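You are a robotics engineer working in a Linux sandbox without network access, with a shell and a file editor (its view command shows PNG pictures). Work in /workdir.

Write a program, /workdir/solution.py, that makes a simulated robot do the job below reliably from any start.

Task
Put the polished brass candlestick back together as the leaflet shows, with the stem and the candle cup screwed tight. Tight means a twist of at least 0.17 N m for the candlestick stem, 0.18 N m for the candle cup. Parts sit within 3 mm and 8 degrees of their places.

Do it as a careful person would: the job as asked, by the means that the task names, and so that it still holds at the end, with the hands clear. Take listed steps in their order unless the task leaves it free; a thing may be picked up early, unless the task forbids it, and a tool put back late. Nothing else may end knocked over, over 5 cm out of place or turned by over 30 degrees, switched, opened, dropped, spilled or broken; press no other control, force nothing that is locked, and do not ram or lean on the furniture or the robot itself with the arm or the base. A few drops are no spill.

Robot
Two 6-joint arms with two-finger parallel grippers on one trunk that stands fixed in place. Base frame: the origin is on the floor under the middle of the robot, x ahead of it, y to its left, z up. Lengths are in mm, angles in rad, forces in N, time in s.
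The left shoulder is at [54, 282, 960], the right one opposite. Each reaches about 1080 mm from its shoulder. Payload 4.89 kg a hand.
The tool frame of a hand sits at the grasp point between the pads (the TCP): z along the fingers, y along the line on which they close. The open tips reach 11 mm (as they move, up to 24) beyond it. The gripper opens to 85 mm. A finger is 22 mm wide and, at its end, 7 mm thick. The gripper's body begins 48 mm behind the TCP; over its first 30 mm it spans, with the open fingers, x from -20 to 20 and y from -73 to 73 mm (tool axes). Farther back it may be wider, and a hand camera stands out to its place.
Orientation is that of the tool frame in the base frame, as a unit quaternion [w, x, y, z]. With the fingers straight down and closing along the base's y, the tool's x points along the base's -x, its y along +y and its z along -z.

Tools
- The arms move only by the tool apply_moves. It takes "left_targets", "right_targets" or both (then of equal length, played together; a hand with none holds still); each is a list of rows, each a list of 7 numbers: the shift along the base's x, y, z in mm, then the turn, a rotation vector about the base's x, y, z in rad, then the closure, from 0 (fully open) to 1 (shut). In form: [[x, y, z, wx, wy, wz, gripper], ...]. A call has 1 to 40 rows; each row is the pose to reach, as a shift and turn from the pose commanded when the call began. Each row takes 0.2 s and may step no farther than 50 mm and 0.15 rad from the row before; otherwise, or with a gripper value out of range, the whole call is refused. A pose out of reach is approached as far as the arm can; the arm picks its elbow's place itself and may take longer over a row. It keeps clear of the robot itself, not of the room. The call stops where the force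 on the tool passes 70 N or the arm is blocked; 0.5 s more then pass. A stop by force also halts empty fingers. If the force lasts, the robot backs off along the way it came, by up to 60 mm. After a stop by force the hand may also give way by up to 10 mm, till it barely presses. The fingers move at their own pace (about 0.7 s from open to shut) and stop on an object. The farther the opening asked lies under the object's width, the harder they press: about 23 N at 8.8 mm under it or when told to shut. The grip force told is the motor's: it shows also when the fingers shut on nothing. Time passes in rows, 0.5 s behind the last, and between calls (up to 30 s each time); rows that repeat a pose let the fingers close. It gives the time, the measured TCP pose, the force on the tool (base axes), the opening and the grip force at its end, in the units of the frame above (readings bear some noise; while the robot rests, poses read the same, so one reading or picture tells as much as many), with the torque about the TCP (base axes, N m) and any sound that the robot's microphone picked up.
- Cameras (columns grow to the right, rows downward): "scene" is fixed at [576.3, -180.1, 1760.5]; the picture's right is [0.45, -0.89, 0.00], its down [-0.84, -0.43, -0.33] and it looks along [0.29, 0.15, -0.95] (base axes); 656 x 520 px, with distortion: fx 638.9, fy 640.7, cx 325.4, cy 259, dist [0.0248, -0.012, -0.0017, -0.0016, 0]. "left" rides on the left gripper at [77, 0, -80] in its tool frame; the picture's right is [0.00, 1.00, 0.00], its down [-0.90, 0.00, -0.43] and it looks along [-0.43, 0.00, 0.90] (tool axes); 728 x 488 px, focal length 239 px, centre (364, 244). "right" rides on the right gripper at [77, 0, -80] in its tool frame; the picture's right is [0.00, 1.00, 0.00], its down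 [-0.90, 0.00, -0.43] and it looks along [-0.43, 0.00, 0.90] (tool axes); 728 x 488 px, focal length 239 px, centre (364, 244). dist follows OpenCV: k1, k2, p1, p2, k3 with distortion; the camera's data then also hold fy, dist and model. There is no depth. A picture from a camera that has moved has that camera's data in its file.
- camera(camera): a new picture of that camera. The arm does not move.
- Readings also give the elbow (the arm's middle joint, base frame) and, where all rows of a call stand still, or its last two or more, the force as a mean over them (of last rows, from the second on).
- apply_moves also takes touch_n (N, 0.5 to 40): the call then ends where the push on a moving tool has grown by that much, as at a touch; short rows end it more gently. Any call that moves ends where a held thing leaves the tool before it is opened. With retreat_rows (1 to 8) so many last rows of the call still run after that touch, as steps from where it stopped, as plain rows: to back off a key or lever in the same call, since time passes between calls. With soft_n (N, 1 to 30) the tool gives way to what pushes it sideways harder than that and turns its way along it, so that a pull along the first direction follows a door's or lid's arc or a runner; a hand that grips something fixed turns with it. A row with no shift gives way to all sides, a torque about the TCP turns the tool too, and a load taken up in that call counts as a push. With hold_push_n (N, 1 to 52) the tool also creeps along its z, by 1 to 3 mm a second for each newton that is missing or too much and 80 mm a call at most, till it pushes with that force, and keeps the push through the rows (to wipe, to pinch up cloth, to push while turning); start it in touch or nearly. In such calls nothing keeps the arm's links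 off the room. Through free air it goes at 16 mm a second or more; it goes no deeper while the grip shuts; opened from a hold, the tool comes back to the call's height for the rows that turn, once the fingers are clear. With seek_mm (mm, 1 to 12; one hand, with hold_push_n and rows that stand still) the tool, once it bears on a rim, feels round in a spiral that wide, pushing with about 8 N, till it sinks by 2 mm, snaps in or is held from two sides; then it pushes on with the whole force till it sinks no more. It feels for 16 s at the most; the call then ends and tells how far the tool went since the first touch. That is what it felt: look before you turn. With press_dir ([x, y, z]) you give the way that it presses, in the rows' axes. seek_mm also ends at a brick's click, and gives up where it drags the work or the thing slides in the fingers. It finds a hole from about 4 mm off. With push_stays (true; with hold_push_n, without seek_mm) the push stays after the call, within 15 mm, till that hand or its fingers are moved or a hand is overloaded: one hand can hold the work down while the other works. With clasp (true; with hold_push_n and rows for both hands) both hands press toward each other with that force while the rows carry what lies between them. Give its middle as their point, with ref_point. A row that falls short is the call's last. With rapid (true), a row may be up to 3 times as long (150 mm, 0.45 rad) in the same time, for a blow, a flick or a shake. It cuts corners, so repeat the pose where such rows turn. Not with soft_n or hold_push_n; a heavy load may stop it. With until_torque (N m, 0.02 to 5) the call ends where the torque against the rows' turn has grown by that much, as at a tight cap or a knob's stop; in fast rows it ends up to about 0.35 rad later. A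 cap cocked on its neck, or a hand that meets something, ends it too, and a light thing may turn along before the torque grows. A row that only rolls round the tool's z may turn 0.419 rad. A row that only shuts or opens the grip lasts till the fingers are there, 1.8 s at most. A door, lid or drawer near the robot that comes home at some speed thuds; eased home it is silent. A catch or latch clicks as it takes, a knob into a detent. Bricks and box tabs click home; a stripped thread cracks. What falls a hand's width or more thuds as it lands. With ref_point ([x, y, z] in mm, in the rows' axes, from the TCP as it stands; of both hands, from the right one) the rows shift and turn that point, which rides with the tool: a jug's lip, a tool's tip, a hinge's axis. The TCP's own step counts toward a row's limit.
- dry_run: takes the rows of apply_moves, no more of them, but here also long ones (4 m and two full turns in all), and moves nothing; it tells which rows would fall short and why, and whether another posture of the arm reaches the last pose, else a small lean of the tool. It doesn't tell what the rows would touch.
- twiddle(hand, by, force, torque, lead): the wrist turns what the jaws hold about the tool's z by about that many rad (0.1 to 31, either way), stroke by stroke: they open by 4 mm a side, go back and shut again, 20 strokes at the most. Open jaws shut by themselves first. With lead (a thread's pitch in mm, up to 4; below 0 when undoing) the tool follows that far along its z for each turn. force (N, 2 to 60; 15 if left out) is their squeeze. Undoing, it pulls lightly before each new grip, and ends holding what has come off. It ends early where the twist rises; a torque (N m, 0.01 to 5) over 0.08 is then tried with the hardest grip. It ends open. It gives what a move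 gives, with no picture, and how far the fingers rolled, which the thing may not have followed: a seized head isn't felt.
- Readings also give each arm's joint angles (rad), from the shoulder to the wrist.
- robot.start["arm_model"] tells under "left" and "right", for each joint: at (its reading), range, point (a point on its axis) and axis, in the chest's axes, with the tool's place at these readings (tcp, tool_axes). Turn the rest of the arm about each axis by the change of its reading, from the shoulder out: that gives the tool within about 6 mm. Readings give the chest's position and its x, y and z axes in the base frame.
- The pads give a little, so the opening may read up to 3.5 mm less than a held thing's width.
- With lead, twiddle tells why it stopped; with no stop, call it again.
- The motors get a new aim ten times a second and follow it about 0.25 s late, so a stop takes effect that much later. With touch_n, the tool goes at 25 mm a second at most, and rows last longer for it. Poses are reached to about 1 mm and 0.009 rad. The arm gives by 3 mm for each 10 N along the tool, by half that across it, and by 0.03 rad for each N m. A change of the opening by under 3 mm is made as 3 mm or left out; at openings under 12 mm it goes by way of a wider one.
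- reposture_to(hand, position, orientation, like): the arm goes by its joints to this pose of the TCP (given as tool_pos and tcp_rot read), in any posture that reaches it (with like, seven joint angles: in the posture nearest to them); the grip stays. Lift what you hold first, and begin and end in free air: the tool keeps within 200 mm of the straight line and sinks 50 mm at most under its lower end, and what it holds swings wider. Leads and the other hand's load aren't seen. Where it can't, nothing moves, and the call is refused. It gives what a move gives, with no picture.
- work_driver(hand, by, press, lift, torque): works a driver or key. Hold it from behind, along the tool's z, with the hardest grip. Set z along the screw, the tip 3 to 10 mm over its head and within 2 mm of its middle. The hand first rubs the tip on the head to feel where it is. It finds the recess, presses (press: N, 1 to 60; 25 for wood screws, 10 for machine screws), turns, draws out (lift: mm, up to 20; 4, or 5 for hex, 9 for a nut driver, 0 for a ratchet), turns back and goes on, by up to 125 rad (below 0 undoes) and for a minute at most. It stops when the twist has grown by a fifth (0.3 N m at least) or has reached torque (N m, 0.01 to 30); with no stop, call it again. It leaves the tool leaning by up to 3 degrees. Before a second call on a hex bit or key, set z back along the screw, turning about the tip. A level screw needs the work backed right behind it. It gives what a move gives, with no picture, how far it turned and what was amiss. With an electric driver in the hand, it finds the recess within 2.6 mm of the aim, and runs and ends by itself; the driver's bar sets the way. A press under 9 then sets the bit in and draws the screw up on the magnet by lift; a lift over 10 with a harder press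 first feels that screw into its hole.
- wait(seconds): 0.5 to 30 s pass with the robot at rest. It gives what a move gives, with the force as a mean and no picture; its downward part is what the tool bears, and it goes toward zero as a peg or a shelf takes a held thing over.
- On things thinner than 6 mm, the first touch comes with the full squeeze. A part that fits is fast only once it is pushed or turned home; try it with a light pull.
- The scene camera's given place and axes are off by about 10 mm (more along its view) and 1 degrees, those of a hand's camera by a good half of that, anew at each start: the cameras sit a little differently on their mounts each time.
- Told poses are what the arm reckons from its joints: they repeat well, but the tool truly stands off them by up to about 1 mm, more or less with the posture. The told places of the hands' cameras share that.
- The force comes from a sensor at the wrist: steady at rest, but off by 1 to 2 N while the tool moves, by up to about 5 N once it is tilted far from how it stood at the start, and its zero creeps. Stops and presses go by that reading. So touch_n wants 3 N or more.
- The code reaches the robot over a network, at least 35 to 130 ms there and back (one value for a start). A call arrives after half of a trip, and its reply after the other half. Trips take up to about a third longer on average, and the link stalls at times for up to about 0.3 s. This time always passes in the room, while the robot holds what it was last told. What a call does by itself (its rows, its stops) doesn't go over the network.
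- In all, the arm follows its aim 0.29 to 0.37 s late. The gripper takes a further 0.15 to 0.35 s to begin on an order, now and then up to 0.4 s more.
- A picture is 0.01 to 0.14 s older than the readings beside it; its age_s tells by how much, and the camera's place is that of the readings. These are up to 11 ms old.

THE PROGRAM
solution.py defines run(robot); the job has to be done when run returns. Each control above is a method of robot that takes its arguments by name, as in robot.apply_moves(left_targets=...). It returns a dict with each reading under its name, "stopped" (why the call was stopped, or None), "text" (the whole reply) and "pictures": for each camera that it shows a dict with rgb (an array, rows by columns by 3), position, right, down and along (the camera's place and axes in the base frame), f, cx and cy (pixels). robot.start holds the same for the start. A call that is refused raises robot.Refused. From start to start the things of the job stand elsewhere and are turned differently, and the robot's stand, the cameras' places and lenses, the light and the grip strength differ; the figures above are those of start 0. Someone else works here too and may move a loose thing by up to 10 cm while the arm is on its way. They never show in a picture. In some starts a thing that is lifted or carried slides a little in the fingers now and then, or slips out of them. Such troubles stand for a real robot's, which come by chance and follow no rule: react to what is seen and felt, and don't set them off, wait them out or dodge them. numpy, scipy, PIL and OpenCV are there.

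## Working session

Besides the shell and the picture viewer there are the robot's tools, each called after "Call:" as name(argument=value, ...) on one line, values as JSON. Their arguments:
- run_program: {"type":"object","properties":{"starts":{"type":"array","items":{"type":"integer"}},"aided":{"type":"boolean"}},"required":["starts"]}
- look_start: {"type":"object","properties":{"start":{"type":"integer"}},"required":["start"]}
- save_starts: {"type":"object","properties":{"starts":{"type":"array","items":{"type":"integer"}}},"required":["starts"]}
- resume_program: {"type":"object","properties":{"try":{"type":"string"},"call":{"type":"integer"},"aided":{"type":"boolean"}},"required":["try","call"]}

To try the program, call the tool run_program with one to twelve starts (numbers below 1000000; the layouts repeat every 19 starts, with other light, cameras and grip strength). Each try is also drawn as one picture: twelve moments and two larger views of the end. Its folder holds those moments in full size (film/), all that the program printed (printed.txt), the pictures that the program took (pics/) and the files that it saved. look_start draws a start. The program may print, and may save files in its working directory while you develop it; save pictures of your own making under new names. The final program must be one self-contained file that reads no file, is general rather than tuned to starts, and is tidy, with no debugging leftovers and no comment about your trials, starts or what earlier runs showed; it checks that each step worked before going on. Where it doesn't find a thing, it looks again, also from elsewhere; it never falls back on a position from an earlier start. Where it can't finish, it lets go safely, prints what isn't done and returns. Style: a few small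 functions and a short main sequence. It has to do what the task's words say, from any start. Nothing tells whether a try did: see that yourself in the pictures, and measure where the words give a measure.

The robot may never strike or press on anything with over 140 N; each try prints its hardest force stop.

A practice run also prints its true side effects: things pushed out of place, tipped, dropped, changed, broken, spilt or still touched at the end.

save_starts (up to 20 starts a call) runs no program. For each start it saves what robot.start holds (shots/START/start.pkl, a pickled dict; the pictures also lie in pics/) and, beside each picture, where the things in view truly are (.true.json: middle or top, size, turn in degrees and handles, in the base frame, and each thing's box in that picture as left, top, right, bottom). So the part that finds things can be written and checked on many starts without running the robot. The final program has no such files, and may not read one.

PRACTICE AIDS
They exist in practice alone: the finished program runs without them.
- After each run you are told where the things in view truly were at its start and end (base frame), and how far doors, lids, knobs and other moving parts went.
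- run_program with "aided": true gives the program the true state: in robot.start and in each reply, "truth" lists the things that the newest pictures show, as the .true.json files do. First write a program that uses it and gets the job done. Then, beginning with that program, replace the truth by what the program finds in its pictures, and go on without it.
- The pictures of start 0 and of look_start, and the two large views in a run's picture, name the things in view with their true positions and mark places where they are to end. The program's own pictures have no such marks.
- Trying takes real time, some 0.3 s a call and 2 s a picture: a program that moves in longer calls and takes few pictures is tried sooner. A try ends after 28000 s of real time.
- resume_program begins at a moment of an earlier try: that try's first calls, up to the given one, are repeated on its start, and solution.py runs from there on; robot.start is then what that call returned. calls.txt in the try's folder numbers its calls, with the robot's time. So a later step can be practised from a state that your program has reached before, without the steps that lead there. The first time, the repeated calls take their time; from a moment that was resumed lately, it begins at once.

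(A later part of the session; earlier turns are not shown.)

```bash
cd /workdir && cat src/c_vision.py src/d_find.py
```

```text
# ---------------------------------------------------------------- fitting a part to pictures

class View:
    """A picture with its camera's pose and the grippers that may hide something in it."""

    def __init__(self, picture, pose, gains, hands=()):
        self.pose, self.hands, self.size = pose, hands, np.array(picture["rgb"].shape[1::-1])
        self.focal, self.centre = picture["f"], np.array([picture["cx"], picture["cy"]]) - 0.5
        rgb = cv2.GaussianBlur(picture["rgb"] * np.float32(gains), (0, 0), 0.6)
        red, green, blue = np.moveaxis(np.log(rgb + 8), -1, 0)
        bright = np.clip((green - 4.4) / 0.4, 0, 1)
        brass = np.clip((green - blue - 0.18) / 0.2, 0, 1)
        likeness = {"brass": brass,
                    "wax": (1 - brass) * np.clip((green - 4) / 0.5, 0, 1),
                    "white": np.clip((0.16 - abs(red - blue)) / 0.1, 0, 1) * bright,
                    "wood": np.clip((0.08 - abs(green - blue - 0.145)) / 0.04, 0, 1) * bright,
                    "black": 5.5 - green}
        self.layers = {colour: np.dstack([rgb, layer]) for colour, layer in likeness.items()}

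    def project(self, points):
        seen = (points - self.pose[:3, 3]) @ self.pose[:3, :3]
        return self.centre + self.focal * seen[..., :2] / np.maximum(seen[..., 2:], 1)

    def read(self, colour, pixels):
        """Red, green, blue and the likeness to a colour at an array of pixels."""
        return cv2.remap(self.layers[colour], pixels.astype(np.float32), None, cv2.INTER_LINEAR)


class Edges:
    """The edges of a part that one view should show: points on the part, and their normals in the picture."""

    def __init__(self, part, pose, view, others=(), most=600):
        self.view, self.colour, eye = view, part.colour, view.pose[:3, 3]
        sight = carry(inv(pose), eye) - part.points
        left, right = (sight * part.left).sum(1) > 0, (sight * part.right).sum(1) > 0
        index = np.flatnonzero((left != right) | (left & right & part.sharp))
        stride = len(index) // (2 * most) + 1
        index = index[::stride]
        points = carry(pose, part.points[index])
        beside = points + 0.5 * unit(part.left + part.right)[index] @ pose[:3, :3].T
        pixels, depth = view.project(points), norm(points - eye, axis=1)
        along = view.project(points + part.along[index] @ pose[:3, :3].T) - pixels
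        normals = unit(along[:, ::-1] * [1, -1])
        normals *= np.sign((normals * (view.project(beside) - pixels)).sum(1, keepdims=True) + 1e-9)
        hit = first_hit([(part, pose), *others], eye, beside)
        seen = (np.minimum(hit, first_hit(view.hands, eye, beside)) > depth - 1) & (abs(pixels - view.centre) < view.size / 2 - 4).all(1)
        self.points, self.normals = part.points[index][seen], normals[seen]
        self.length, self.outer = stride * np.minimum(1.5 * norm(along[seen], axis=1), 3), np.isinf(hit[seen])

    def contrast(self, pixels, gap):
        """How sharply the picture changes across the edges, were they at these pixels, and how well that suits the part."""
        inner, outer = (self.view.read(self.colour, pixels + side * gap * self.normals) for side in (-1, 1))
        step = inner - outer
        change = norm(step[..., :3], axis=-1) / (norm((inner + outer)[..., :3], axis=-1) / 2 + 100)
        return change, change / (change + 0.08) + self.outer * np.clip(step[..., 3], -1, 1)

    def offsets(self, pixels, reach):
        """How far along its normal each edge lies from these pixels, and how far that can be trusted."""
        shifts = np.linspace(-1, 1, 21)[:, None] * (2 * reach + 1)
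        change, match = self.contrast(pixels + shifts[..., None] * self.normals, 0.6)
        weight = (change * np.maximum(match, 0.01)) ** 2 * np.exp(-0.5 * (shifts / (reach + 0.5)) ** 2) + 1e-12
        weight /= weight.sum(0)
        offset = (weight * shifts).sum(0)
        blur = (weight * (shifts - offset) ** 2).sum(0)
        return offset, self.length * (weight * np.maximum(match, 0)).sum(0) ** 2 / (0.3 + blur) / (1 + (offset / reach) ** 2) ** 2


def freedom(shift, turn=(0, 0, 0), pose=np.eye(4)):
    """How far a pose may be off along and about the axes of another, in mm and degrees, as six directions of change."""
    return np.diag([*shift, *np.radians(turn)]) @ np.kron(np.eye(2), pose[:3, :3].T)


def moved(part, pose, points, changes):
    """Points of a part after each of some changes of its pose: a shift, and a turn about its middle."""
    turns = Rotation.from_rotvec(changes[:, 3:]).as_matrix()
    middle = carry(pose, part.middle)
    return (carry(pose, points) - middle) @ turns.swapaxes(1, 2) + (middle + changes[:, :3])[:, None]


def changed(part, pose, change):
    middle = carry(pose, part.middle)
    return frame(middle + change[:3], change[3:]) @ frame(-middle) @ pose


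def search(part, pose, views, slack, others=()):
    """The pose near the given one whose edges suit the pictures best, by narrowing random trials."""
    rng = np.random.default_rng(0)
    edges = [e for e in (Edges(part, pose, view, others, most=120) for view in views) if len(e.points)]
    trials = np.vstack([np.zeros(6), rng.standard_normal((400, 6))])
    for _ in range(6):
        score = -0.005 * (trials ** 2).sum(1)
        for e in edges:
            pixels = e.view.project(moved(part, pose, e.points, trials @ slack))
            gap = np.clip(0.6 * pixels.std(0).mean(), 1, 0.06 * np.ptp(pixels[0], axis=0).max() + 1)
            score += e.contrast(pixels, gap)[1] @ e.length / (e.length.sum() + 30) / len(edges)
        best = trials[np.argsort(-score)[:20]]
        trials = np.vstack([best, best[rng.integers(20, size=200)] + rng.multivariate_normal(np.zeros(6), 0.6 * np.cov(best.T), 200)])
    return changed(part, pose, trials[0] @ slack)


def refine(part, pose, views, slack, others=(), reaches=(2, 1.5, 1, 0.7, 0.7)):
    """Settle a nearly right pose on the pictures' edges, by least squares."""
    change = np.zeros(6)
    edges = [e for e in (Edges(part, pose, view, others) for view in views) if len(e.points)]
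    for reach in reaches:
        system, pull = np.eye(6), -change
        for e in edges:
            pixels = e.view.project(moved(part, pose, e.points, (change + np.eye(7, 6, -1) / 100) @ slack))
            slopes = ((pixels[1:] - pixels[0]) * e.normals).sum(-1) * 100
            offset, trust = e.offsets(pixels[0], reach)
            system += 0.1 * slopes * trust @ slopes.T
            pull += 0.1 * slopes @ (trust * offset)
        change += np.linalg.solve(system, pull)
    return changed(part, pose, change @ slack)


def quality(part, pose, views, others=()):
    """From 0 to about 1: how well the pictures show the part at this pose."""
    edges = [e for e in (Edges(part, pose, view, others) for view in views) if len(e.points)]
    matched = sum(e.contrast(e.view.project(carry(pose, e.points))[None], 1.2)[1][0] @ e.length for e in edges)
    return matched / (30 + sum(e.length @ (1 + e.outer * (0.2 if part.colour == "wax" else 1)) for e in edges))


def track(part, guesses, views, slack, others=()):
    """The best fit that any of the guesses leads to, and its quality."""
    poses = [refine(part, search(part, guess, views, slack, others), views, slack, others) for guess in guesses]
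    return max(((pose, quality(part, pose, views, others)) for pose in poses), key=lambda fit: fit[1])


# ---------------------------------------------------------------- finding a part anywhere on the table

TABLE, BOARD = 740, 748
CELL = 4
GRID = np.stack(np.meshgrid(np.arange(440, 1100, CELL), np.arange(-700, 700, CELL), indexing="ij"), -1)


def likeness(views, colour, height):
    """For each view, how like a colour the level plane at a height looks; NaN outside the picture."""
    points = np.dstack([GRID, np.full(GRID.shape[:2], height)])
    pixels = [view.project(points) for view in views]
    return np.array([np.where((abs(p - view.centre) < view.size / 2 - 1).all(-1), view.read(colour, p)[..., 3], np.nan)
                     for view, p in zip(views, pixels)])


def resting(part, fallen):
    """The ways in which a part may stand or lie on a level top at the origin."""
    tilts = {BRACKET: [(90, 0, 0), (-90, 0, 0)], COLLAR: [], PAN: []}.get(part, [(0, 90, 0)])
    tilts += [(180, 0, 0)] if part.middle[2] < 20 else []
    for tilt in tilts if fallen else [(0, 0, 0)]:
        pose = part.stood(frame(turn=np.radians(tilt)) @ frame(-part.middle), 0)
        alike = part.round and abs(pose[2, 2]) > 0.5
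        yield from (frame(turn=(0, 0, np.radians(yaw))) @ pose for yaw in range(0, 360, 360 if alike else 20))


def likely_poses(part, views, known, fallen):
    """The poses at which the pictures show most of the part's colour within it and least around it."""
    level, heights = (TABLE + BOARD) / 2, np.arange(2, 116, CELL)
    seen = [likeness(views, "white" if part is CANDLE else "brass", level + height) for height in heights]
    volume = np.float32([np.nansum(layer, 0) / (np.isfinite(layer).sum(0) + 0.5) for layer in seen])
    across = np.arange(-18, 19) * CELL
    cells = np.stack(np.meshgrid(heights, across, across, indexing="ij"), -1)[..., [1, 2, 0]]
    poses, scores = list(resting(part, fallen)), []
    for pose in poses:
        distance = part.distance(carry(inv(pose), cells))
        inside, around = distance < 1, (distance > 6) & (distance < 16)
        kernel = np.float32(inside / inside.sum() - around / around.sum())
        scores.append(sum(cv2.filter2D(layer, -1, k) for layer, k in zip(volume, kernel) if k.any()))
    best, which = np.max(scores, 0), np.argmax(scores, 0)
    for other, pose in known:
        best[other.distance(carry(inv(pose), np.dstack([GRID, np.full(best.shape, level + 4)]))) < 8] = 0
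    found = []
    for _ in range(5):
        peak = np.unravel_index(best.argmax(), best.shape)
        found.append(frame((*GRID[peak], level)) @ poses[which[peak]])
        best[norm(GRID - GRID[peak], axis=-1) < 30] = 0
    return found


def spin(part, pose):
    """The leeway in degrees for a part's turn about the upright: none where such a turn does not show."""
    return 0 if part.round and abs(pose[2, 2]) > 0.8 else 10


def settle(part, guess, views, others):
    """The best fit near a guess of a part that rests on the table, on a board or askew on both, and its quality."""
    fits, turn = [], spin(part, guess)
    for level in (BOARD, TABLE):
        fits.append(track(part, [part.stood(guess, level)], views, freedom((5, 5, 0.5), (0, 0, turn)), others))
        tilted = search(part, part.stood(guess, level), views, freedom((5, 5, 3), (7, 7, turn)), others)
        pose, fit = track(part, [part.stood(tilted, level)], views, freedom((2, 2, 0.5), (3, 3, turn / 3)), others)
        fits.append((pose, fit - 0.03))
    return max(fits, key=lambda fit: fit[1])
```

```bash
cd /workdir && cat src/e_hand.py src/f_bench.py
```

```text
# ---------------------------------------------------------------- a hand

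class Trouble(Exception):
    """A step that did not go as it should."""


class Hand:
    """One arm with its gripper and camera, and the part it holds: its pose in the tool frame, and where it came from."""

    def __init__(self, robot, name):
        self.robot, self.name, self.side = robot, name, 1 if name == "left" else -1
        self.home = downward((620, 330 * self.side, 1020))
        self.opening, self.mount, self.gains = 85, None, None
        self.part = self.held = self.origin = None
        self.read(robot.start)

    def read(self, reply):
        """Take up the readings of a reply, and tell why its call was stopped, if it was."""
        w, *xyz = reply[f"{self.name}_tcp_rot"]
        self.pose = frame(reply[f"{self.name}_tool_pos"], Rotation.from_quat([*xyz, w]).as_rotvec())
        self.width = reply[f"{self.name}_grip_width"]
        self.force = reply[f"{self.name}_wrist_force"]  # dbg
        return reply["stopped"]

    def play(self, changes, **options):
        rows = [[*map(float, change), 1 - self.opening / 85] for change in changes]
        return self.read(self.robot.apply_moves(**{f"{self.name}_targets": rows}, **options))

    def move(self, goal, step=35, **options):
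        """Go straight to a pose, or with touch_n till something is touched."""
        change = change_between(self.pose, goal)
        count = int(min(max(norm(change[:3]) / step, norm(change[3:]) / 0.11) + 1, 38))
        stopped = self.play([change * min(row / count, 1) for row in range(1, count + 3)], **options)
        if stopped: dbg("   stop", self.name, stopped[:90], self.pose[:3, 3], self.force)  # dbg
        if stopped and not options:
            raise Trouble(f"the {self.name} hand {stopped}")
        return stopped

    def bring(self, pose, **options):
        """Move the held part to a pose."""
        return self.move(pose @ inv(self.held), **options)

    def spread(self, opening):
        self.opening = float(min(opening, 85))
        self.play(np.zeros((3, 6)))

    def back_off(self, height):
        """Draw back along the fingers, and then up, till the tips are at a height."""
        rise = height - cloud(self.bodies())[:, 2].min()
        if rise > 0:
            back = min(rise / max(-self.pose[2, 2], 0.01), 70)
            self.move(self.pose @ frame((0, 0, -back)))
            if rise + back * self.pose[2, 2] > 1:
                self.move(raised(self.pose, rise + back * self.pose[2, 2]))

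    def posture(self, pose):
        """How much reach the arm has to spare at a tool pose, and the angle of its last joint."""
        wrist = carry(pose, np.array([0, 0, -242])) - (60, 420 * self.side, 960)
        swing = np.arctan2(wrist[1], wrist[0]) + self.side * np.arcsin(min(134 / norm(wrist[:2]), 1))
        across = np.array([-np.sin(swing), np.cos(swing), 0])
        link = unit(np.cross(pose[:3, 2], across))
        return 817 - norm(wrist - 100 * link + 134 * self.side * across), np.arctan2(-link @ pose[:3, 1], -link @ pose[:3, 0])

    def reaches(self, *poses):
        return all(spare > 6 and abs(roll) < 2.9 for spare, roll in map(self.posture, poses))

    def bodies(self, pose=None, width=None):
        """The hand and its load, as they are or at another pose or opening."""
        pose = self.pose if pose is None else pose
        load = [(self.part, pose @ self.held)] if self.part else []
        return [(gripper(round(np.clip(width or self.width, 0, 85))), pose), (WRIST, pose), *load]

    def shoot(self):
        """A picture, with the tool's pose as the picture's finer figures give it."""
        picture, pose = self.robot.camera(camera=self.name)["pictures"][self.name], self.pose.copy()
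        pose[:3, :3] = np.transpose([picture[axis] for axis in ("right", "down", "along")]) @ MOUNT[:3, :3].T
        return picture, pose

    def calibrate(self, pictures):
        """Take the camera's colour cast from the table top, and its true seat from how it sees the open fingers."""
        pixels = np.concatenate([picture["rgb"][::4, ::4].reshape(-1, 3) for picture in pictures])
        self.gains = (189, 180, 160) / np.median(pixels[pixels[:, 1] >= np.percentile(pixels[:, 1], 70)], 0)
        views, fingers = [View(picture, MOUNT, self.gains) for picture in pictures], open_hand()
        slack = freedom((7, 4, 7), (0.35, 0.35, 0.35))
        self.mount = inv(refine(fingers, search(fingers, np.eye(4), views, slack), views, slack, reaches=(4, 3, 2, 1, 1))) @ MOUNT


# ---------------------------------------------------------------- the table and what is on it

FOUND = 0.48
SWEEPS = [[(720, 470, 990, 0, 0), (850, 310, 1000, 0, 5), (720, 140, 1010, 0, 5)],
          [(560, 430, 960, 0, -10), (830, 500, 960, 30, 5), (820, 170, 1010, -30, 10), (560, 130, 960, 0, -10)]]


class Bench:
    """The two hands and what they know: the poses of the loose parts, of their stands, and of the parts seated on the foot."""

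    def __init__(self, robot):
        self.robot, self.hands = robot, [Hand(robot, "left"), Hand(robot, "right")]
        self.loose, self.stands, self.seated, self.views, self.failed = {}, {}, {}, [], []

    def other(self, hand):
        return self.hands[hand is self.hands[0]]

    def things(self, *but):
        """All that is known to be on the table, as (part, pose) bodies."""
        seated = {part: self.loose[FOOT] @ pose for part, pose in self.seated.items() if FOOT in self.loose}
        return [(part, pose) for part, pose in {**self.stands, **self.loose, **seated}.items() if part not in but]

    def view(self, hand, shot=None):
        picture, pose = shot or hand.shoot()
        return View(picture, pose @ hand.mount, hand.gains, hand.bodies(pose)[:1] + self.other(hand).bodies()[:2])

    def aloft(self, hand, pose):
        """The pose, drawn back along the fingers till the hand and its load pass over the loose parts."""
        lowest = cloud(hand.bodies(pose))[:, 2].min()
        return pose @ frame((0, 0, min((TABLE + 155 - lowest) / min(pose[2, 2], -0.5), 0)))

    def travel(self, hand, goal):
        """Take a hand up, across and down to a pose, on a way that is clear of all that is known."""
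        start, end = self.aloft(hand, hand.pose), self.aloft(hand, goal)
        points = cloud(self.things() + self.other(hand).bodies())
        for via in ([], [frame((-20, 150 * hand.side, 0)) @ end], [hand.home], [raised(hand.home, 60)]):
            way = [start, *via, end]
            legs = [[part_way(a, b, share) for share in np.linspace(0, 1, 25)] for a, b in zip(way, way[1:])]
            poses = sum(legs, [])
            rolls = [hand.posture(pose)[1] for pose in poses]
            room = [gap(hand.bodies(pose), points) for pose in poses]
            if abs(np.diff(rolls)).max() < 1 and min(room) > min(15, room[0] - 1, room[-1] - 1):
                break
        else:
            raise Trouble(f"the {hand.name} hand has no free way")
        for pose in [*way, goal]:
            if abs(change_between(hand.pose, pose) * (1, 1, 1, 100, 100, 100)).max() > 2:
                hand.move(pose)

    def sweep(self, hand, stations):
        """Views of the table from some places on a hand's side."""
        shots = []
        for x, y, z, yaw, lean in stations:
            pose = downward((x, y * hand.side, z), yaw * hand.side, lean)
            if gap(hand.bodies(pose), cloud(self.things())) > 20:
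                self.travel(hand, pose)
                shots.append(hand.shoot())
        self.travel(hand, hand.home)
        shots.append(hand.shoot())
        if hand.mount is None:
            hand.calibrate([picture for picture, _ in shots])
        return [self.view(hand, shot) for shot in shots]

    def column(self):
        """The foot and the round brass parts on it, each with its height."""
        return [(FOOT, 0)] + [(part, pose[2, 3]) for part, pose in self.seated.items() if part.round and part is not CANDLE]

    def find(self, part):
        """Look for a part all over the table, upright or else fallen, and note its pose if the pictures show it well."""
        def nearest(pose):
            return sorted(self.views, key=lambda view: norm(view.pose[:3, 3] - pose[:3, 3]))[:5]

        known, best = self.things(), FOUND
        for fallen in (False, True):
            guesses = likely_poses(part, self.views, self.things(*STANDS.values()), fallen)
            if part is FOOT:
                fits = [track(joined(*self.column()), [part.stood(g, TABLE)], nearest(g), freedom((6, 6, 0.5))) for g in guesses]
                pose, fit = max(fits, key=lambda fit: fit[1])
            else:
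                fits = [track(part, [g], nearest(g), freedom((5, 5, 5), (5, 5, spin(part, g))), known) for g in guesses]
                guess = guesses[np.argmax([fit for _, fit in fits])]
                pose, fit = settle(part, guess, nearest(guess), known)
            dbg(" find", part.name, np.round([f[1] for f in fits], 2), pose, fit, part=part)  # dbg
            if fit > best:
                self.loose[part], best = pose, fit + 0.02
            if fit > 0.6 or part is FOOT:
                break

    def survey(self):
        """Find anew all that is not seated, looking again from elsewhere for what does not show."""
        parts = [part for part in (FOOT, SCREEN, STEM, PAN, CANDLE, CUP, COLLAR, BRACKET) if part not in self.seated]
        self.views, before = [], self.loose
        for stations in SWEEPS:
            self.views += [view for hand in self.hands for view in self.sweep(hand, stations)]
            self.loose = {}
            for part in parts:
                self.find(part)
            missing = [part.name for part in parts if part not in self.loose]
            self.loose = self.loose if FOOT in self.loose else before
            if not missing:
                return
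        raise Trouble("not found: " + ", ".join(missing))

    def note_stands(self):
        """Note the holders and pegs of the boards, which go with the parts that stand in them."""
        screen = self.loose[SCREEN]
        for part, stand in STANDS.items():
            self.stands[stand] = frame(self.loose[part][:3, 3], (0, 0, np.arctan(screen[1, 0] / screen[0, 0])))

    def bare_table(self):
        """For each cell of the grid, how far the bare table top reaches round it, the foot aside."""
        points = np.dstack([GRID, np.full(GRID.shape[:2], TABLE + 4)])
        bare = np.sort(np.nan_to_num(likeness(self.views, "wood", TABLE)), 0)[-2] > 0.5
        bare |= norm(GRID - self.loose[FOOT][:2, 3], axis=-1) < 72
        bare = cv2.medianBlur(np.uint8(bare), 3) > 0
        for part, pose in [(LIGHT_BOARD, self.stands[STANDS[SCREEN]]), *self.things(FOOT)]:
            bare &= part.distance(carry(inv(pose), points)) > 5
        return CELL * cv2.distanceTransform(np.pad(np.uint8(bare), 1), cv2.DIST_L2, 5)[1:-1, 1:-1]
```

```bash
cd /workdir && cat src/g_steps.py dev/shim.py
```

```text
# ---------------------------------------------------------------- choosing a grip

# A grip: the point between the pads, the part's width there, how far the tips reach past the point,
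# the tool's possible yaws, and what it costs beside the others.
Grip = namedtuple("Grip", "point width bite yaws cost", defaults=(range(0, 360, 15), 0))
# A step: the part, its height over the table when seated, how far it slides on, how much of that is thread, and its grips.
Step = namedtuple("Step", "part height depth thread grips")
SLIDE_FOOT = Step(FOOT, 0, 0, 0, [Grip((0, 0, 52), 7.4, 8)])
STEPS = [Step(COLLAR, 40, 22, 0, [Grip((0, 0, 8.7), 45, 7.3)]),
         Step(STEM, 52, 10, 5, [Grip((0, 0, 62), 23, 22)]),
         Step(BRACKET, 127, 27, 0, [Grip((26, 0, 6.5), 7.4, 5, (0, 180)), Grip((0, 0, 9), 23, 7, cost=30)]),
         Step(PAN, 141, 13, 0, [Grip((0, 0, 8), 57, 6.6)]),
         Step(CUP, 145, 9, 5, [Grip((0, 0, 28), 30, 14)]),
         Step(CANDLE, 159, 20, 0, [Grip((0, 0, 60), 20, 20)]),
         Step(SCREEN, 131, 20, 0, [Grip((0, 0, 92), 3, 14, (90, 270))])]
HOVER = 45
TIGHT = 0.26


def seats(bench, step):
    """The poses in which a part may end, with the screen on the far side as in the leaflet."""
    foot = bench.loose[FOOT]
    if step.part is SCREEN:
        socket = foot @ bench.seated[BRACKET] @ frame((46, 0, 4))
        return [socket, socket @ frame(turn=(0, 0, np.pi))]
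    return [foot @ frame((0, 0, step.height), (0, 0, np.radians(yaw))) for yaw in (range(0, 360, 15) if step.part.round else [4])]


def nearest_seat(bench, step, pose):
    return min(seats(bench, step), key=lambda seat: norm(change_between(pose, seat)[3:]))


def awkwardness(hand, tool):
    """What a tool pose costs by turning the camera away from its own shoulder."""
    return 10 * (1 - tool[:2, 0] @ (-0.92, 0.39 * hand.side))


def best_seat(bench, hand, step, held, width):
    """What the handiest seat for a part held so costs, and that seat."""
    if step is SLIDE_FOOT:
        return 0, None
    points = cloud([(part, pose) for part, pose in bench.things() if part is FOOT or part in bench.seated])
    for seat in sorted(seats(bench, step), key=lambda seat: awkwardness(hand, seat @ inv(held))):
        tool = seat @ inv(held)
        if hand.reaches(tool, raised(tool, step.depth + HOVER)):
            bodies = hand.bodies(tool, width + 14)[:2]
            if gap(bodies, points) > 1 and cloud(bodies)[:, 2].min() > TABLE + 20:
                return awkwardness(hand, tool), seat
    return np.inf, None


def grasps(step, pose):
    """Tool poses that grip a part with the jaws level and the tips clear of what it rests on, with their grips and leans."""
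    part = step.part
    if part.round:
        pose = pose @ frame(turn=(0, 0, np.arctan2(pose[2, 1], pose[2, 0])))
    floor = pose if pose[2, 2] > 0.8 else frame((0, 0, carry(pose, part.points)[:, 2].min()))
    for grip in step.grips:
        for yaw in grip.yaws:
            for lean in (0, 5, 10, 15, 20, 25, 30, -15, 45, 60, -60, -90):
                tool = pose @ downward(grip.point, yaw, lean)
                tool = tool @ frame((-np.clip(lean / 4, -5, 5) * (grip.bite < 8 and part.round), 0, 0))
                over = inv(floor) @ tool
                bite = min(grip.bite, (over[2, 3] - 11 * abs(over[2, 0]) - 1.4) / max(-over[2, 2], 0.1))
                if abs(tool[2, 1]) < 0.12 and tool[2, 2] < -0.64 and bite > 2:
                    yield tool @ frame((0, 0, bite - tip_of(grip.width))), grip, lean


def plan_grasp(bench, step):
    """The hand, tool pose, grip and opening that take a loose part best, unlike those that failed."""
    part, pose, plans = step.part, bench.loose[step.part], []
    for tool, grip, lean in grasps(step, pose):
        for hand in bench.hands:
            cost = grip.cost + abs(lean) + awkwardness(hand, tool) + 0.02 * abs(tool[1, 3] - 420 * hand.side)
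            cost += sum(40 * (tool[:3, 1] @ failed[:3, 1]) ** 8 for failed in bench.failed)
            plans += [(cost + extra, hand, tool, grip, min(grip.width + play, 85)) for play, extra in ((24, 0), (12, 8))]
    points = cloud(bench.things(part, STANDS.get(part)))
    points = points[norm(points[:, :2] - pose[:2, 3], axis=1) < 200]
    least, best = np.inf, None
    for cost, hand, tool, grip, opening in sorted(plans, key=lambda plan: plan[0]):
        lifted = raised(tool, 30)
        if cost > least or not hand.reaches(tool, lifted) or not hand.reaches(bench.aloft(hand, lifted)):
            continue
        way = [body for back in (0, 25, 50, 90) for body in hand.bodies(tool @ frame((0, 0, -back)), opening)]
        room = gap(way + hand.bodies(tool, grip.width), points)
        if room > 1 and gap(way, cloud([(part, pose)])) > 2 and cloud(way)[:, 2].min() > TABLE:
            cost += 4 * max(12 - room, 0) + best_seat(bench, hand, step, inv(tool) @ pose, grip.width)[0]
            if cost < least:
                least, best = cost, (hand, tool, grip, opening)
    if not best:
        raise Trouble(f"no grip fits the {part.name} where it is")
    dbg("plan", part.name, best[0].name, least, best[2].width, best[3], best[1])  # dbg
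    return best


# ---------------------------------------------------------------- watching the candlestick

def watch(bench, hand, step):
    """Set a hand where its camera sees the top of the candlestick from the side, and past the fingers that hold a part."""
    other = bench.other(hand)
    points = cloud(bench.things() + [body for down in (0, 40, 80) for body in other.bodies(raised(other.pose, -down))])
    stations = [bench.loose[FOOT] @ frame(turn=(0, 0, np.radians(-bearing * hand.side))) for bearing in (70, 55, 85, 40, 100)]
    if other.part:
        stations.sort(key=lambda station: abs(abs(station[:3, 0] @ other.pose[:3, 1]) - 0.75))
    for distance in (135, 165, 200):
        for station in stations:
            pose = station @ downward((-distance, 0, max(step.height + step.depth + 90, 190)), 0, 35)
            if hand.reaches(pose) and gap(hand.bodies(pose, 85), points) > 24:
                hand.opening = 85
                return bench.travel(hand, pose)
    raise Trouble("the candlestick cannot be watched from the side")


def sight(bench, *hidden_by):
    """A view from each hand, shifted so that both show the candlestick where it is now noted to be."""
    layers = bench.column()
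    whole, top = joined(*layers), joined(*layers[-2:])
    others = [*hidden_by, *bench.things(*(part for part, _ in layers))]
    views = [bench.view(hand) for hand in bench.hands]
    foot, fit = track(whole, [bench.loose[FOOT]], views, freedom((4, 4, 0.7)), others)
    dbg("  stack", foot, fit, part=FOOT)  # dbg
    if fit < FOUND - 0.1:
        raise Trouble("the foot is no longer where it was")
    bench.loose[FOOT] = foot
    for view in views:
        seen = refine(top, refine(whole, foot, [view], freedom((1, 1, 1)), others), [view], freedom((0.4, 0.4, 0.4)), others)
        view.pose = foot @ inv(seen) @ view.pose
    return views


def measure_held(bench, hand):
    """See how a part now sits in the fingers, where it may have slid or turned."""
    part, pose = hand.part, hand.pose @ hand.held
    views = sight(bench, (part, pose))
    guesses = [raised(pose, -slide) for slide in np.arange(0, np.ptp(part.points[:, 2]) / 2, 8)]
    pose, fit = track(part, guesses, views, freedom((2, 1, 4), (1.5, 5, 1.5), hand.pose), bench.things())
    dbg("  load", part.name, pose, fit, change_between(hand.pose @ hand.held, pose) * (1, 1, 1, 57, 57, 57), part=part)  # dbg
    if fit < FOUND - 0.15:
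        raise Trouble(f"the {part.name} does not show in the fingers")
    hand.held = inv(hand.pose) @ pose


def inspect(bench, step):
    """See where a part has come to rest on the candlestick, and tell how far that is from its seat."""
    part, seat = step.part, seats(bench, step)[0]
    bench.loose[part] = raised(seat, step.thread)
    for hand in sorted(bench.hands, key=lambda hand: norm(hand.pose[:2, 3] - seat[:2, 3])):
        watch(bench, hand, step)
    views = sight(bench)
    del bench.loose[part]
    guesses = [raised(seats(bench, step)[0], height) for height in np.arange(0, step.depth + 1, 5)]
    pose, fit = track(part, guesses, views, freedom((1, 1, 2), (2, 4, spin(part, seat) / 2)), bench.things())
    dbg("  seen", part.name, pose, fit, change_between(seat, pose) * (1, 1, 1, 57, 57, 57), part=part)  # dbg
    if fit < FOUND - 0.08:
        raise Trouble(f"the {part.name} does not show on the candlestick")
    bench.loose[part] = pose
    if part is CANDLE:
        bracket = bench.loose[FOOT] @ bench.seated[BRACKET]
        bracket, fit = track(BRACKET, [bracket], views, freedom((0.3, 0.3, 0.3), (0.5, 0.5, 8)), bench.things(BRACKET))
        dbg("  bracket", bracket, fit, part=BRACKET)  # dbg
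        bench.seated[BRACKET] = inv(bench.loose[FOOT]) @ bracket
    return off_seat(bench, step)


def off_seat(bench, step):
    return norm((bench.loose[step.part] - seats(bench, step)[0])[:3, 3])


# ---------------------------------------------------------------- the steps

def take(bench, step):
    """Close a hand on a loose part, looking twice on the way down."""
    part = step.part
    hand, tool, grip, opening = plan_grasp(bench, step)
    hold, views = inv(bench.loose[part]) @ tool, []
    bench.travel(bench.other(hand), bench.other(hand).home)
    hand.opening = 85
    bench.travel(hand, bench.aloft(hand, raised(tool, 30)))
    for back in (40, 20):
        views.append(bench.view(hand))
        pose, others = bench.loose[part], bench.things(part)
        tilt = 0 if part is FOOT else 1
        pose, fit = track(part, [pose], views, freedom((4, 4, 0.4), (tilt, tilt, spin(part, pose) / 2)), others)
        dbg(" look", part.name, pose, fit, quality(part, pose, views[-1:], others), part=part)  # dbg
        if quality(part, pose, views[-1:], others) < FOUND - 0.08:
            raise Trouble(f"the {part.name} is no longer where it was")
        bench.loose[part], hand.opening = pose, opening
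        hand.move(pose @ hold @ frame((0, 0, -grip.bite - back)))
    bench.failed.append(pose @ hold)
    if hand.move(pose @ hold, step=4, touch_n=5):
        raise Trouble(f"a finger met something beside the {part.name}")
    if grip.bite < 8: hand.shoot(); dbg(" at grip", change_between(hand.pose, pose @ hold) * (1, 1, 1, 57, 57, 57), hand.force)  # dbg
    hand.spread(0)
    dbg(" width", hand.width, hand.force)  # dbg
    if not -4 < hand.width - grip.width < 2.5:
        raise Trouble(f"the fingers did not close on the {part.name}")
    bench.failed.clear()
    hand.held = inv(hand.pose) @ pose
    return hand


def pick_up(bench, step):
    """Take a part, and lift it off its peg, out of its holder or off its board."""
    hand = take(bench, step)
    hand.part, hand.origin = step.part, bench.loose.pop(step.part)
    up = hand.origin[:3, 2] if hand.origin[2, 2] > 0.99 else np.array([0, 0, 1])
    hand.move(frame(30 * up) @ hand.pose, step=10)
    return hand


def let_go(hand, part):
    """Open a hand, and draw it back till its tips are over the part."""
    top, hand.part = part.top(hand.pose @ hand.held), None
    hand.spread(hand.width + 14)
    hand.back_off(top + 20)


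def bring_foot_near(bench):
    """Slide the foot over the bare table to where both hands can work over it."""
    start, room = bench.loose[FOOT][:2, 3], bench.bare_table()
    strain = sum(np.maximum(norm(GRID - (60, y), axis=-1) - reach, 0) for y, reach in ((420, 850), (-420, 815)))
    for goal in GRID.reshape(-1, 2)[np.argsort(strain + 0.2 * norm(GRID - start, axis=-1), axis=None)[:3000]]:
        way = room[tuple(np.int32((between(start, goal, CELL) - GRID[0, 0]) / CELL + 0.5).T)]
        if way[-1] > 76 and way.min() > 68:
            break
    else:
        return
    dbg("foot goal", start, goal)  # dbg
    if norm(goal - start) > 12:
        hand = take(bench, SLIDE_FOOT)
        hand.move(frame((*goal - bench.loose[FOOT][:2, 3], 0)) @ hand.pose, step=8)
        bench.loose[FOOT] = frame((*(hand.pose @ hand.held)[:2, 3], TABLE))
        let_go(hand, FOOT)


def put_on(bench, hand, step):
    """Line the held part up over its seat, lower it till it rests there, and let go."""
    seat = best_seat(bench, hand, step, hand.held, hand.width)[1]
    if seat is None:
        raise Trouble(f"the {step.part.name} cannot be brought over its seat")
    bench.travel(hand, raised(seat, step.depth + HOVER) @ inv(hand.held))
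    watch(bench, bench.other(hand), step)
    for _ in range(4):
        for height in (15, 4):
            measure_held(bench, hand)
            seat = nearest_seat(bench, step, hand.pose @ hand.held)
            hand.bring(raised(seat, step.depth + height), step=12)
        dbg("  at entry", change_between(hand.pose @ hand.held, raised(seat, step.depth + 4)) * (1, 1, 1, 57, 57, 57))  # dbg
        hand.bring(raised(seat, step.thread - 3), step=2, touch_n=5)
        dbg("  rest", change_between(seat, hand.pose @ hand.held) * (1, 1, 1, 57, 57, 57), hand.force)  # dbg
        if (hand.pose @ hand.held - seat)[2, 3] < step.thread + 3:
            return let_go(hand, step.part)
        hand.move(raised(hand.pose, step.depth + 25 - (hand.pose @ hand.held - seat)[2, 3]), step=10)
    raise Trouble(f"the {step.part.name} does not go on")


def tighten(bench, step):
    """Screw a part that stands on its thread down, till the twist rises."""
    grip, pose = step.grips[0], bench.loose[step.part]
    place = (*bench.loose[FOOT][:2, 3], pose[2, 3] + grip.point[2] - grip.bite + tip_of(grip.width))
    hand = max(bench.hands, key=lambda hand: hand.posture(downward(place))[0])
    tool = downward(place, -23 * hand.side)
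    bench.travel(bench.other(hand), bench.other(hand).home)
    hand.opening = grip.width + 20
    bench.travel(hand, raised(tool, step.part.top(pose) + 45 - place[2]))
    if hand.move(tool, step=5, touch_n=5):
        raise Trouble(f"a finger met the {step.part.name}")
    for _ in range(3):
        stopped = hand.read(bench.robot.twiddle(hand=hand.name, by=18, force=15, torque=TIGHT, lead=1.25)) or ""
        dbg("  twiddle", stopped, hand.pose, hand.force, hand.width)  # dbg
        if stopped:
            break
    hand.back_off(step.part.top(pose) + 20)
    if "torque asked" not in stopped:
        raise Trouble(f"the {step.part.name} does not get tight")


def assemble(bench, step):
    """Put a part on the candlestick, screw it tight if it has a thread, and see that it sits in its place."""
    part = step.part
    if off_seat(bench, step) > step.thread + 2.5:
        put_on(bench, pick_up(bench, step), step)
        if inspect(bench, step) > step.thread + 2.5:
            raise Trouble(f"the {part.name} has not gone down")
    if step.thread:
        tighten(bench, step)
        if inspect(bench, step) > 2:
            raise Trouble(f"the {part.name} is not screwed home")
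    pose = bench.loose.pop(part)
    bench.seated[part] = frame((0, 0, step.height), (0, 0, 0 if part.round else np.arctan2(pose[1, 0], pose[0, 0])))
    if part is SCREEN:
        bench.seated[part] = inv(bench.loose[FOOT]) @ pose


def clear_hands(bench):
    """Set what is still held back where it came from, and take both hands away."""
    for hand in sorted(bench.hands, key=lambda hand: hand.part is not None):
        hand.play(np.zeros((2, 6)))
        if hand.part and hand.width > 1.2:
            bench.travel(hand, raised(hand.origin, HOVER) @ inv(hand.held))
            hand.bring(raised(hand.origin, -3), step=3, touch_n=5)
            let_go(hand, hand.part)
        elif hand.opening == 0:
            hand.part = None
            hand.spread(hand.width + 14)
        below = cloud(bench.things())
        hand.back_off(below[norm(below[:, :2] - hand.pose[:2, 3], axis=1) < 60, 2].max(initial=0) + 20)
        bench.travel(hand, hand.home)
        hand.spread(85)


def take_stock(bench, step):
    """After a mishap, find the part on the candlestick, or else find everything anew."""
    clear_hands(bench)
    pose = bench.loose.get(step.part)
    if step is not SLIDE_FOOT and (pose is None or off_seat(bench, step) < 40):
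        try:
            return inspect(bench, step)
        except Trouble:
            clear_hands(bench)
    bench.survey()


def persist(bench, step):
    """Do a step, taking stock and trying again when something goes wrong."""
    for attempt in range(7):
        try:
            if attempt:
                take_stock(bench, step)
            return bring_foot_near(bench) if step is SLIDE_FOOT else assemble(bench, step)
        except Trouble as trouble:
            dbg("TROUBLE", trouble)  # dbg
            print(f"{step.part.name}: {trouble}")
    raise Trouble(f"the {step.part.name} could not be put in its place")


def run(robot):
    bench = Bench(robot)
    try:
        bench.survey()
        bench.note_stands()
        for step in [SLIDE_FOOT, *STEPS]:
            persist(bench, step)
    except Trouble as trouble:
        print(f"Stopped: {trouble}. Not done:", ", ".join(step.part.name for step in STEPS if step.part not in bench.seated))
    clear_hands(bench)


# ---- development shim: records every call and reply
import pickle as _pickle, traceback as _tb
_run = run
_TRUTH = {}; _LINES = []; _CALLS = [0]
_NAMES = {FOOT:'candlestick foot',COLLAR:'lotus collar',STEM:'candlestick stem',BRACKET:'screen bracket',PAN:'drip pan',CUP:'candle cup',CANDLE:'altar candle',SCREEN:'butterfly screen'}
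def dbg(*items, part=None, quiet=False):
    out = []; pose = None
    for x in items:
        if isinstance(x, np.ndarray) and x.shape == (4, 4):
            pose = x; out.append('<%.1f %.1f %.1f y%.0f t%.1f>' % (*x[:3, 3], np.degrees(np.arctan2(x[1, 0] * np.sign(x[2, 2]), x[0, 0] * np.sign(x[2, 2]))), np.degrees(np.arccos(min(1, abs(x[2, 2]))))))
        elif isinstance(x, np.ndarray): out.append('[' + ' '.join('%.3g' % v for v in x.round(2)) + ']')
        elif isinstance(x, (float, np.floating)): out.append('%.2f' % x)
        else: out.append(str(x))
    t = _TRUTH.get(_NAMES.get(part))
    if t and pose is not None: out.append('ERR[%.1f %.1f %.1f] t%d y%d' % (*(carry(pose, part.middle) - t['centre']), t['tilt'], t['yaw'] + 90))
    _LINES.append('%3d ' % _CALLS[0] + ' '.join(out))
class _Spy:
    def __init__(s, robot):
        s._r = robot; s.Refused = robot.Refused; s.start = robot.start; s._log = [('start', {}, s._slim(robot.start))]
    def _slim(s, r):
        r = dict(r)
        for t in r.get('truth') or []: _TRUTH[t['name']] = t
        if r.get('pictures'): r['pictures'] = {c: dict(p, rgb=None) for c, p in r['pictures'].items() if c != 'scene'}
        return r
    def __getattr__(s, name):
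        def call(**kw):
            r = getattr(s._r, name)(**kw); s._log.append((name, kw, s._slim(r))); _CALLS[0] += 1; return r
        return call
def run(robot):
    spy = _Spy(robot)
    try: _run(spy)
    except Exception: _LINES.append(_tb.format_exc()); print(_tb.format_exc()[-300:])
    finally:
        if type(robot).__name__ != 'Fake': _pickle.dump(spy._log, open('log.pkl', 'wb'))
        open('dbg.txt', 'w').write('\n'.join(_LINES) + '\n')
```

```bash
cd /workdir && ls runs | tail -30 && ls runs/014_start3 runs/014_start3/pics | head -40 && cat dev/replay.py dev/calls.py dev/viz.py dev/tr.py
```

```text
010_start2
010_start3
010_start5
010_start6
010_start7
010_start8
010_start9
011_start19
011_start20
011_start21
011_start22
011_start23
011_start24
011_start25
011_start26
011_start27
011_start28
012_start13
013_start0
013_start13
013_start4
013_start7
014_start0
014_start10
014_start15
014_start17
014_start3
014_start4
014_start7
014_start9
runs/014_start3:
calls.txt
dbg.txt
film
film.png
log.pkl
pics
printed.txt
solution.py

runs/014_start3/pics:
000_left.json
000_left.png
000_right.json
000_right.png
000_scene.json
000_scene.png
002_left.json
002_left.png
004_left.json
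004_left.png
007_left.json
007_left.png
009_left.json
009_left.png
012_right.json
012_right.png
014_right.json
014_right.png
016_right.json
016_right.png
019_right.json
019_right.png
022_left.json
022_left.png
024_left.json
024_left.png
036_left.json
036_left.png
039_left.json
"""replay(run dir): runs src against a log. Moves are taken from the log whatever is asked (as long as the call names match)."""
import sys,pickle,glob,os; sys.path.insert(0,'/workdir/dev')
import numpy as np,cv2
from viz import overlay as _ov, grid
class End(BaseException): pass
class Fake:
    replay=1
    class Refused(Exception): pass
    def __init__(s,run):
        s.L=L=pickle.load(open(run+'/log.pkl','rb')); s.i=0; s.start=dict(L[0][2],pictures={})
        files=sorted(glob.glob(run+'/pics/*.png'),key=lambda f:int(os.path.basename(f).split('_')[0])); calls=[i for i,e in enumerate(L) if e[0]=='camera']
        s.files=dict(zip(calls,files[len(files)-len(calls):]))
    def __getattr__(s,name):
        def call(**kw):
            s.i+=1
            if s.i>=len(s.L) or s.L[s.i][0]!=name: print('diverged at',s.i,name); raise End()
            r=dict(s.L[s.i][2])
            if r.get('pictures'): r['pictures']={c:dict(p,rgb=cv2.imread(s.files[s.i])[...,::-1].copy()) for c,p in r['pictures'].items()}
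            return r
        return call
def tracks(run,own=True):
    """all calls of track() in a run: (call, part name, guesses, views, slack, others, pose, fit); cached per run in memory only"""
    g={'__name__':'sol'}
    src=open(run+'/solution.py').read() if own else ''.join(open(f).read() for f in sorted(glob.glob('/workdir/src/*.py'))+['/workdir/dev/shim.py'])
    exec(compile(src,'solution.py','exec'),g); out=[]; tr=g['track']; R=Fake(run)
    def spy(part,guesses,views,slack,others=()):
        r=tr(part,guesses,views,slack,others); out.append((R.i,part,guesses,list(views),slack,others,*r)); return r
    g['track']=spy; os.chdir('/workdir/tmp')
    try: g['run'](R)
    except End: pass
    os.chdir('/workdir/dev')
    return g,out
def rgb(v): return np.clip(v.layers['brass'][...,:3],0,255).astype(np.uint8)
def show(entries,out='/workdir/tmp/a.png',size=400,cols=4,layer=False,margin=12):
    ims=[]
    for i,part,guesses,views,slack,others,pose,fit in entries:
        for v in views:
            ims.append(_ov(rgb(v),v,[(part,pose,others)],size=size,margin=margin,label=f'{i} {part.name} {fit:.2f}'))
            if layer: ims.append(_ov(np.dstack([np.uint8(255*np.clip(v.layers[part.colour][...,3],0,1))]*3),v,[(part,pose,others)],size=size,margin=margin))
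    grid(ims,cols,out)
if __name__=='__main__':
    g,T=tracks(os.path.abspath(sys.argv[1])); want=[a.split(':') for a in sys.argv[2:]]
    show([[t for t in T if t[0]==int(i) and t[1].name==n][-1] for i,n in want],layer=len(want)==1)
import sys,pickle; sys.path.insert(0,'/workdir/dev')
from viz import *
L=pickle.load(open(sys.argv[1]+'/log.pkl','rb'))
for i in range(int(sys.argv[2]),int(sys.argv[3])+1):
    n,kw,r=L[i]
    if n=='camera': print(i,n,kw,[ (t['centre'],t['tilt']) for t in r.get('truth',[]) if len(sys.argv)>4 and sys.argv[4] in t['name']]); continue
    h=kw.get('hand') or [k for k in kw if 'targets' in k][0].split('_')[0]
    P=toolpose(r,h); rows=kw.get(h+'_targets',[[0]])
    print(i,n,h,len(rows),np.round(rows[-1],2).tolist(),'->',P[:3,3].round(1),'z',P[:3,2].round(3),'yz %.3f'%P[2,1],'w',r[h+'_grip_width'],'F',r[h+'_wrist_force'],(r['stopped'] or '')[:70],[k for k in r if 'reach' in k or 'sound' in k or 'heard' in k])
import sys; sys.path.insert(0,'/workdir/dev')
from ld import load
globals().update({k:v for k,v in load().items() if k!='__name__'})
import pickle
NAMES={'candlestick foot':FOOT,'lotus collar':COLLAR,'candlestick stem':STEM,'screen bracket':BRACKET,'drip pan':PAN,'candle cup':CUP,'altar candle':CANDLE,'butterfly screen':SCREEN}
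def told(p):
    M=np.array([p['right'],p['down'],p['along']]).T
    u,_,vt=np.linalg.svd(M); T=np.eye(4); T[:3,:3]=u@vt; T[:3,3]=p['position']; return T
def toolpose(s,h):
    q=s[h+'_tcp_rot']; return frame(s[h+'_tool_pos'],Rotation.from_quat([q[1],q[2],q[3],q[0]]).as_rotvec())
def truepose(t):
    p=NAMES[t['name']]; y=np.radians(t['yaw']+90)
    if p is BRACKET: return frame(t['centre'],(0,0,y))@frame((-20.2,0,-12))
    if p is SCREEN: return frame(t['centre'],(0,0,y))@frame(turn=(0,-np.radians(t['tilt']),0))@frame((0,0,-56.5))
    return frame((*t['centre'][:2],t['foot_top_z'][0]))
def overlay(rgb,view,items,size=400,margin=8,label='',box=None,gamma=1):
    es=[(Edges(p,T,view,o),T) for p,T,o in items]
    if box is None:
        uv=np.concatenate([view.project(carry(T,p.points)) for p,T,o in items])
        c=(uv.min(0)+uv.max(0))/2; h=np.ptp(uv,axis=0).max()/2+margin
    else: c,h=np.array(box[:2],float),box[2]
    s=size/(2*h)
    M=np.array([[-s,0,size/2+s*c[0]],[0,-s,size/2+s*c[1]]])
    im=cv2.warpAffine(rgb,M,(size,size),flags=cv2.INTER_CUBIC)[...,::-1].copy()
    if gamma!=1: im=(255*(im/255.)**gamma).astype(np.uint8)
    for e,T in es:
        uv=view.project(carry(T,e.points))@M[:,:2].T+M[:,2]
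        for q,o in zip(uv,e.outer): cv2.circle(im,tuple(int(x) for x in np.round(q*16)),14,(255,0,0) if o else (0,0,255),-1,cv2.LINE_AA,4)
    cv2.putText(im,label,(3,12),0,.42,(0,255,0),1)
    return im
def grid(ims,cols,out):
    ims=list(ims)+[np.zeros_like(ims[0])]*(-len(ims)%cols)
    cv2.imwrite(out,np.vstack([np.hstack(ims[i:i+cols]) for i in range(0,len(ims),cols)]))
NOM=np.array([[0,-.90259,-.43050,77],[1,0,0,0],[0,-.43050,.90259,-80],[0,0,0,1]])
def F(x): return frame(x[:3],x[3:])
import json,numpy as np
def truth(i):
    TR={}
    for c in ['left','right','scene']:
        for t in json.load(open(f'/workdir/shots/{i%19}/pics/000_{c}.true.json'))['things']: TR[t['name']]=t
    return TR
if __name__=='__main__':
  for i in range(19):
    T=truth(i); l=T.get('candlestick leaflet')
    if not l: continue
    y=np.radians(l['yaw']); ex=np.array([np.cos(y),np.sin(y)]); ey=np.array([-ex[1],ex[0]])
    rel={n.split()[-1]:((np.array(t['centre'][:2])-l['centre'][:2])@np.c_[ex,ey]) for n,t in T.items() if 'board' not in n and t is not l}
    d={n:np.hypot(max(abs(r[0])-210,0),-r[1]-l['size'][1]/2) for n,r in rel.items()}
    print(i,l['centre'],l['size'],l['yaw'],[(n,int(d[n])) for n in sorted(d,key=d.get)[:3]],'foot',int(d['foot']))
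```

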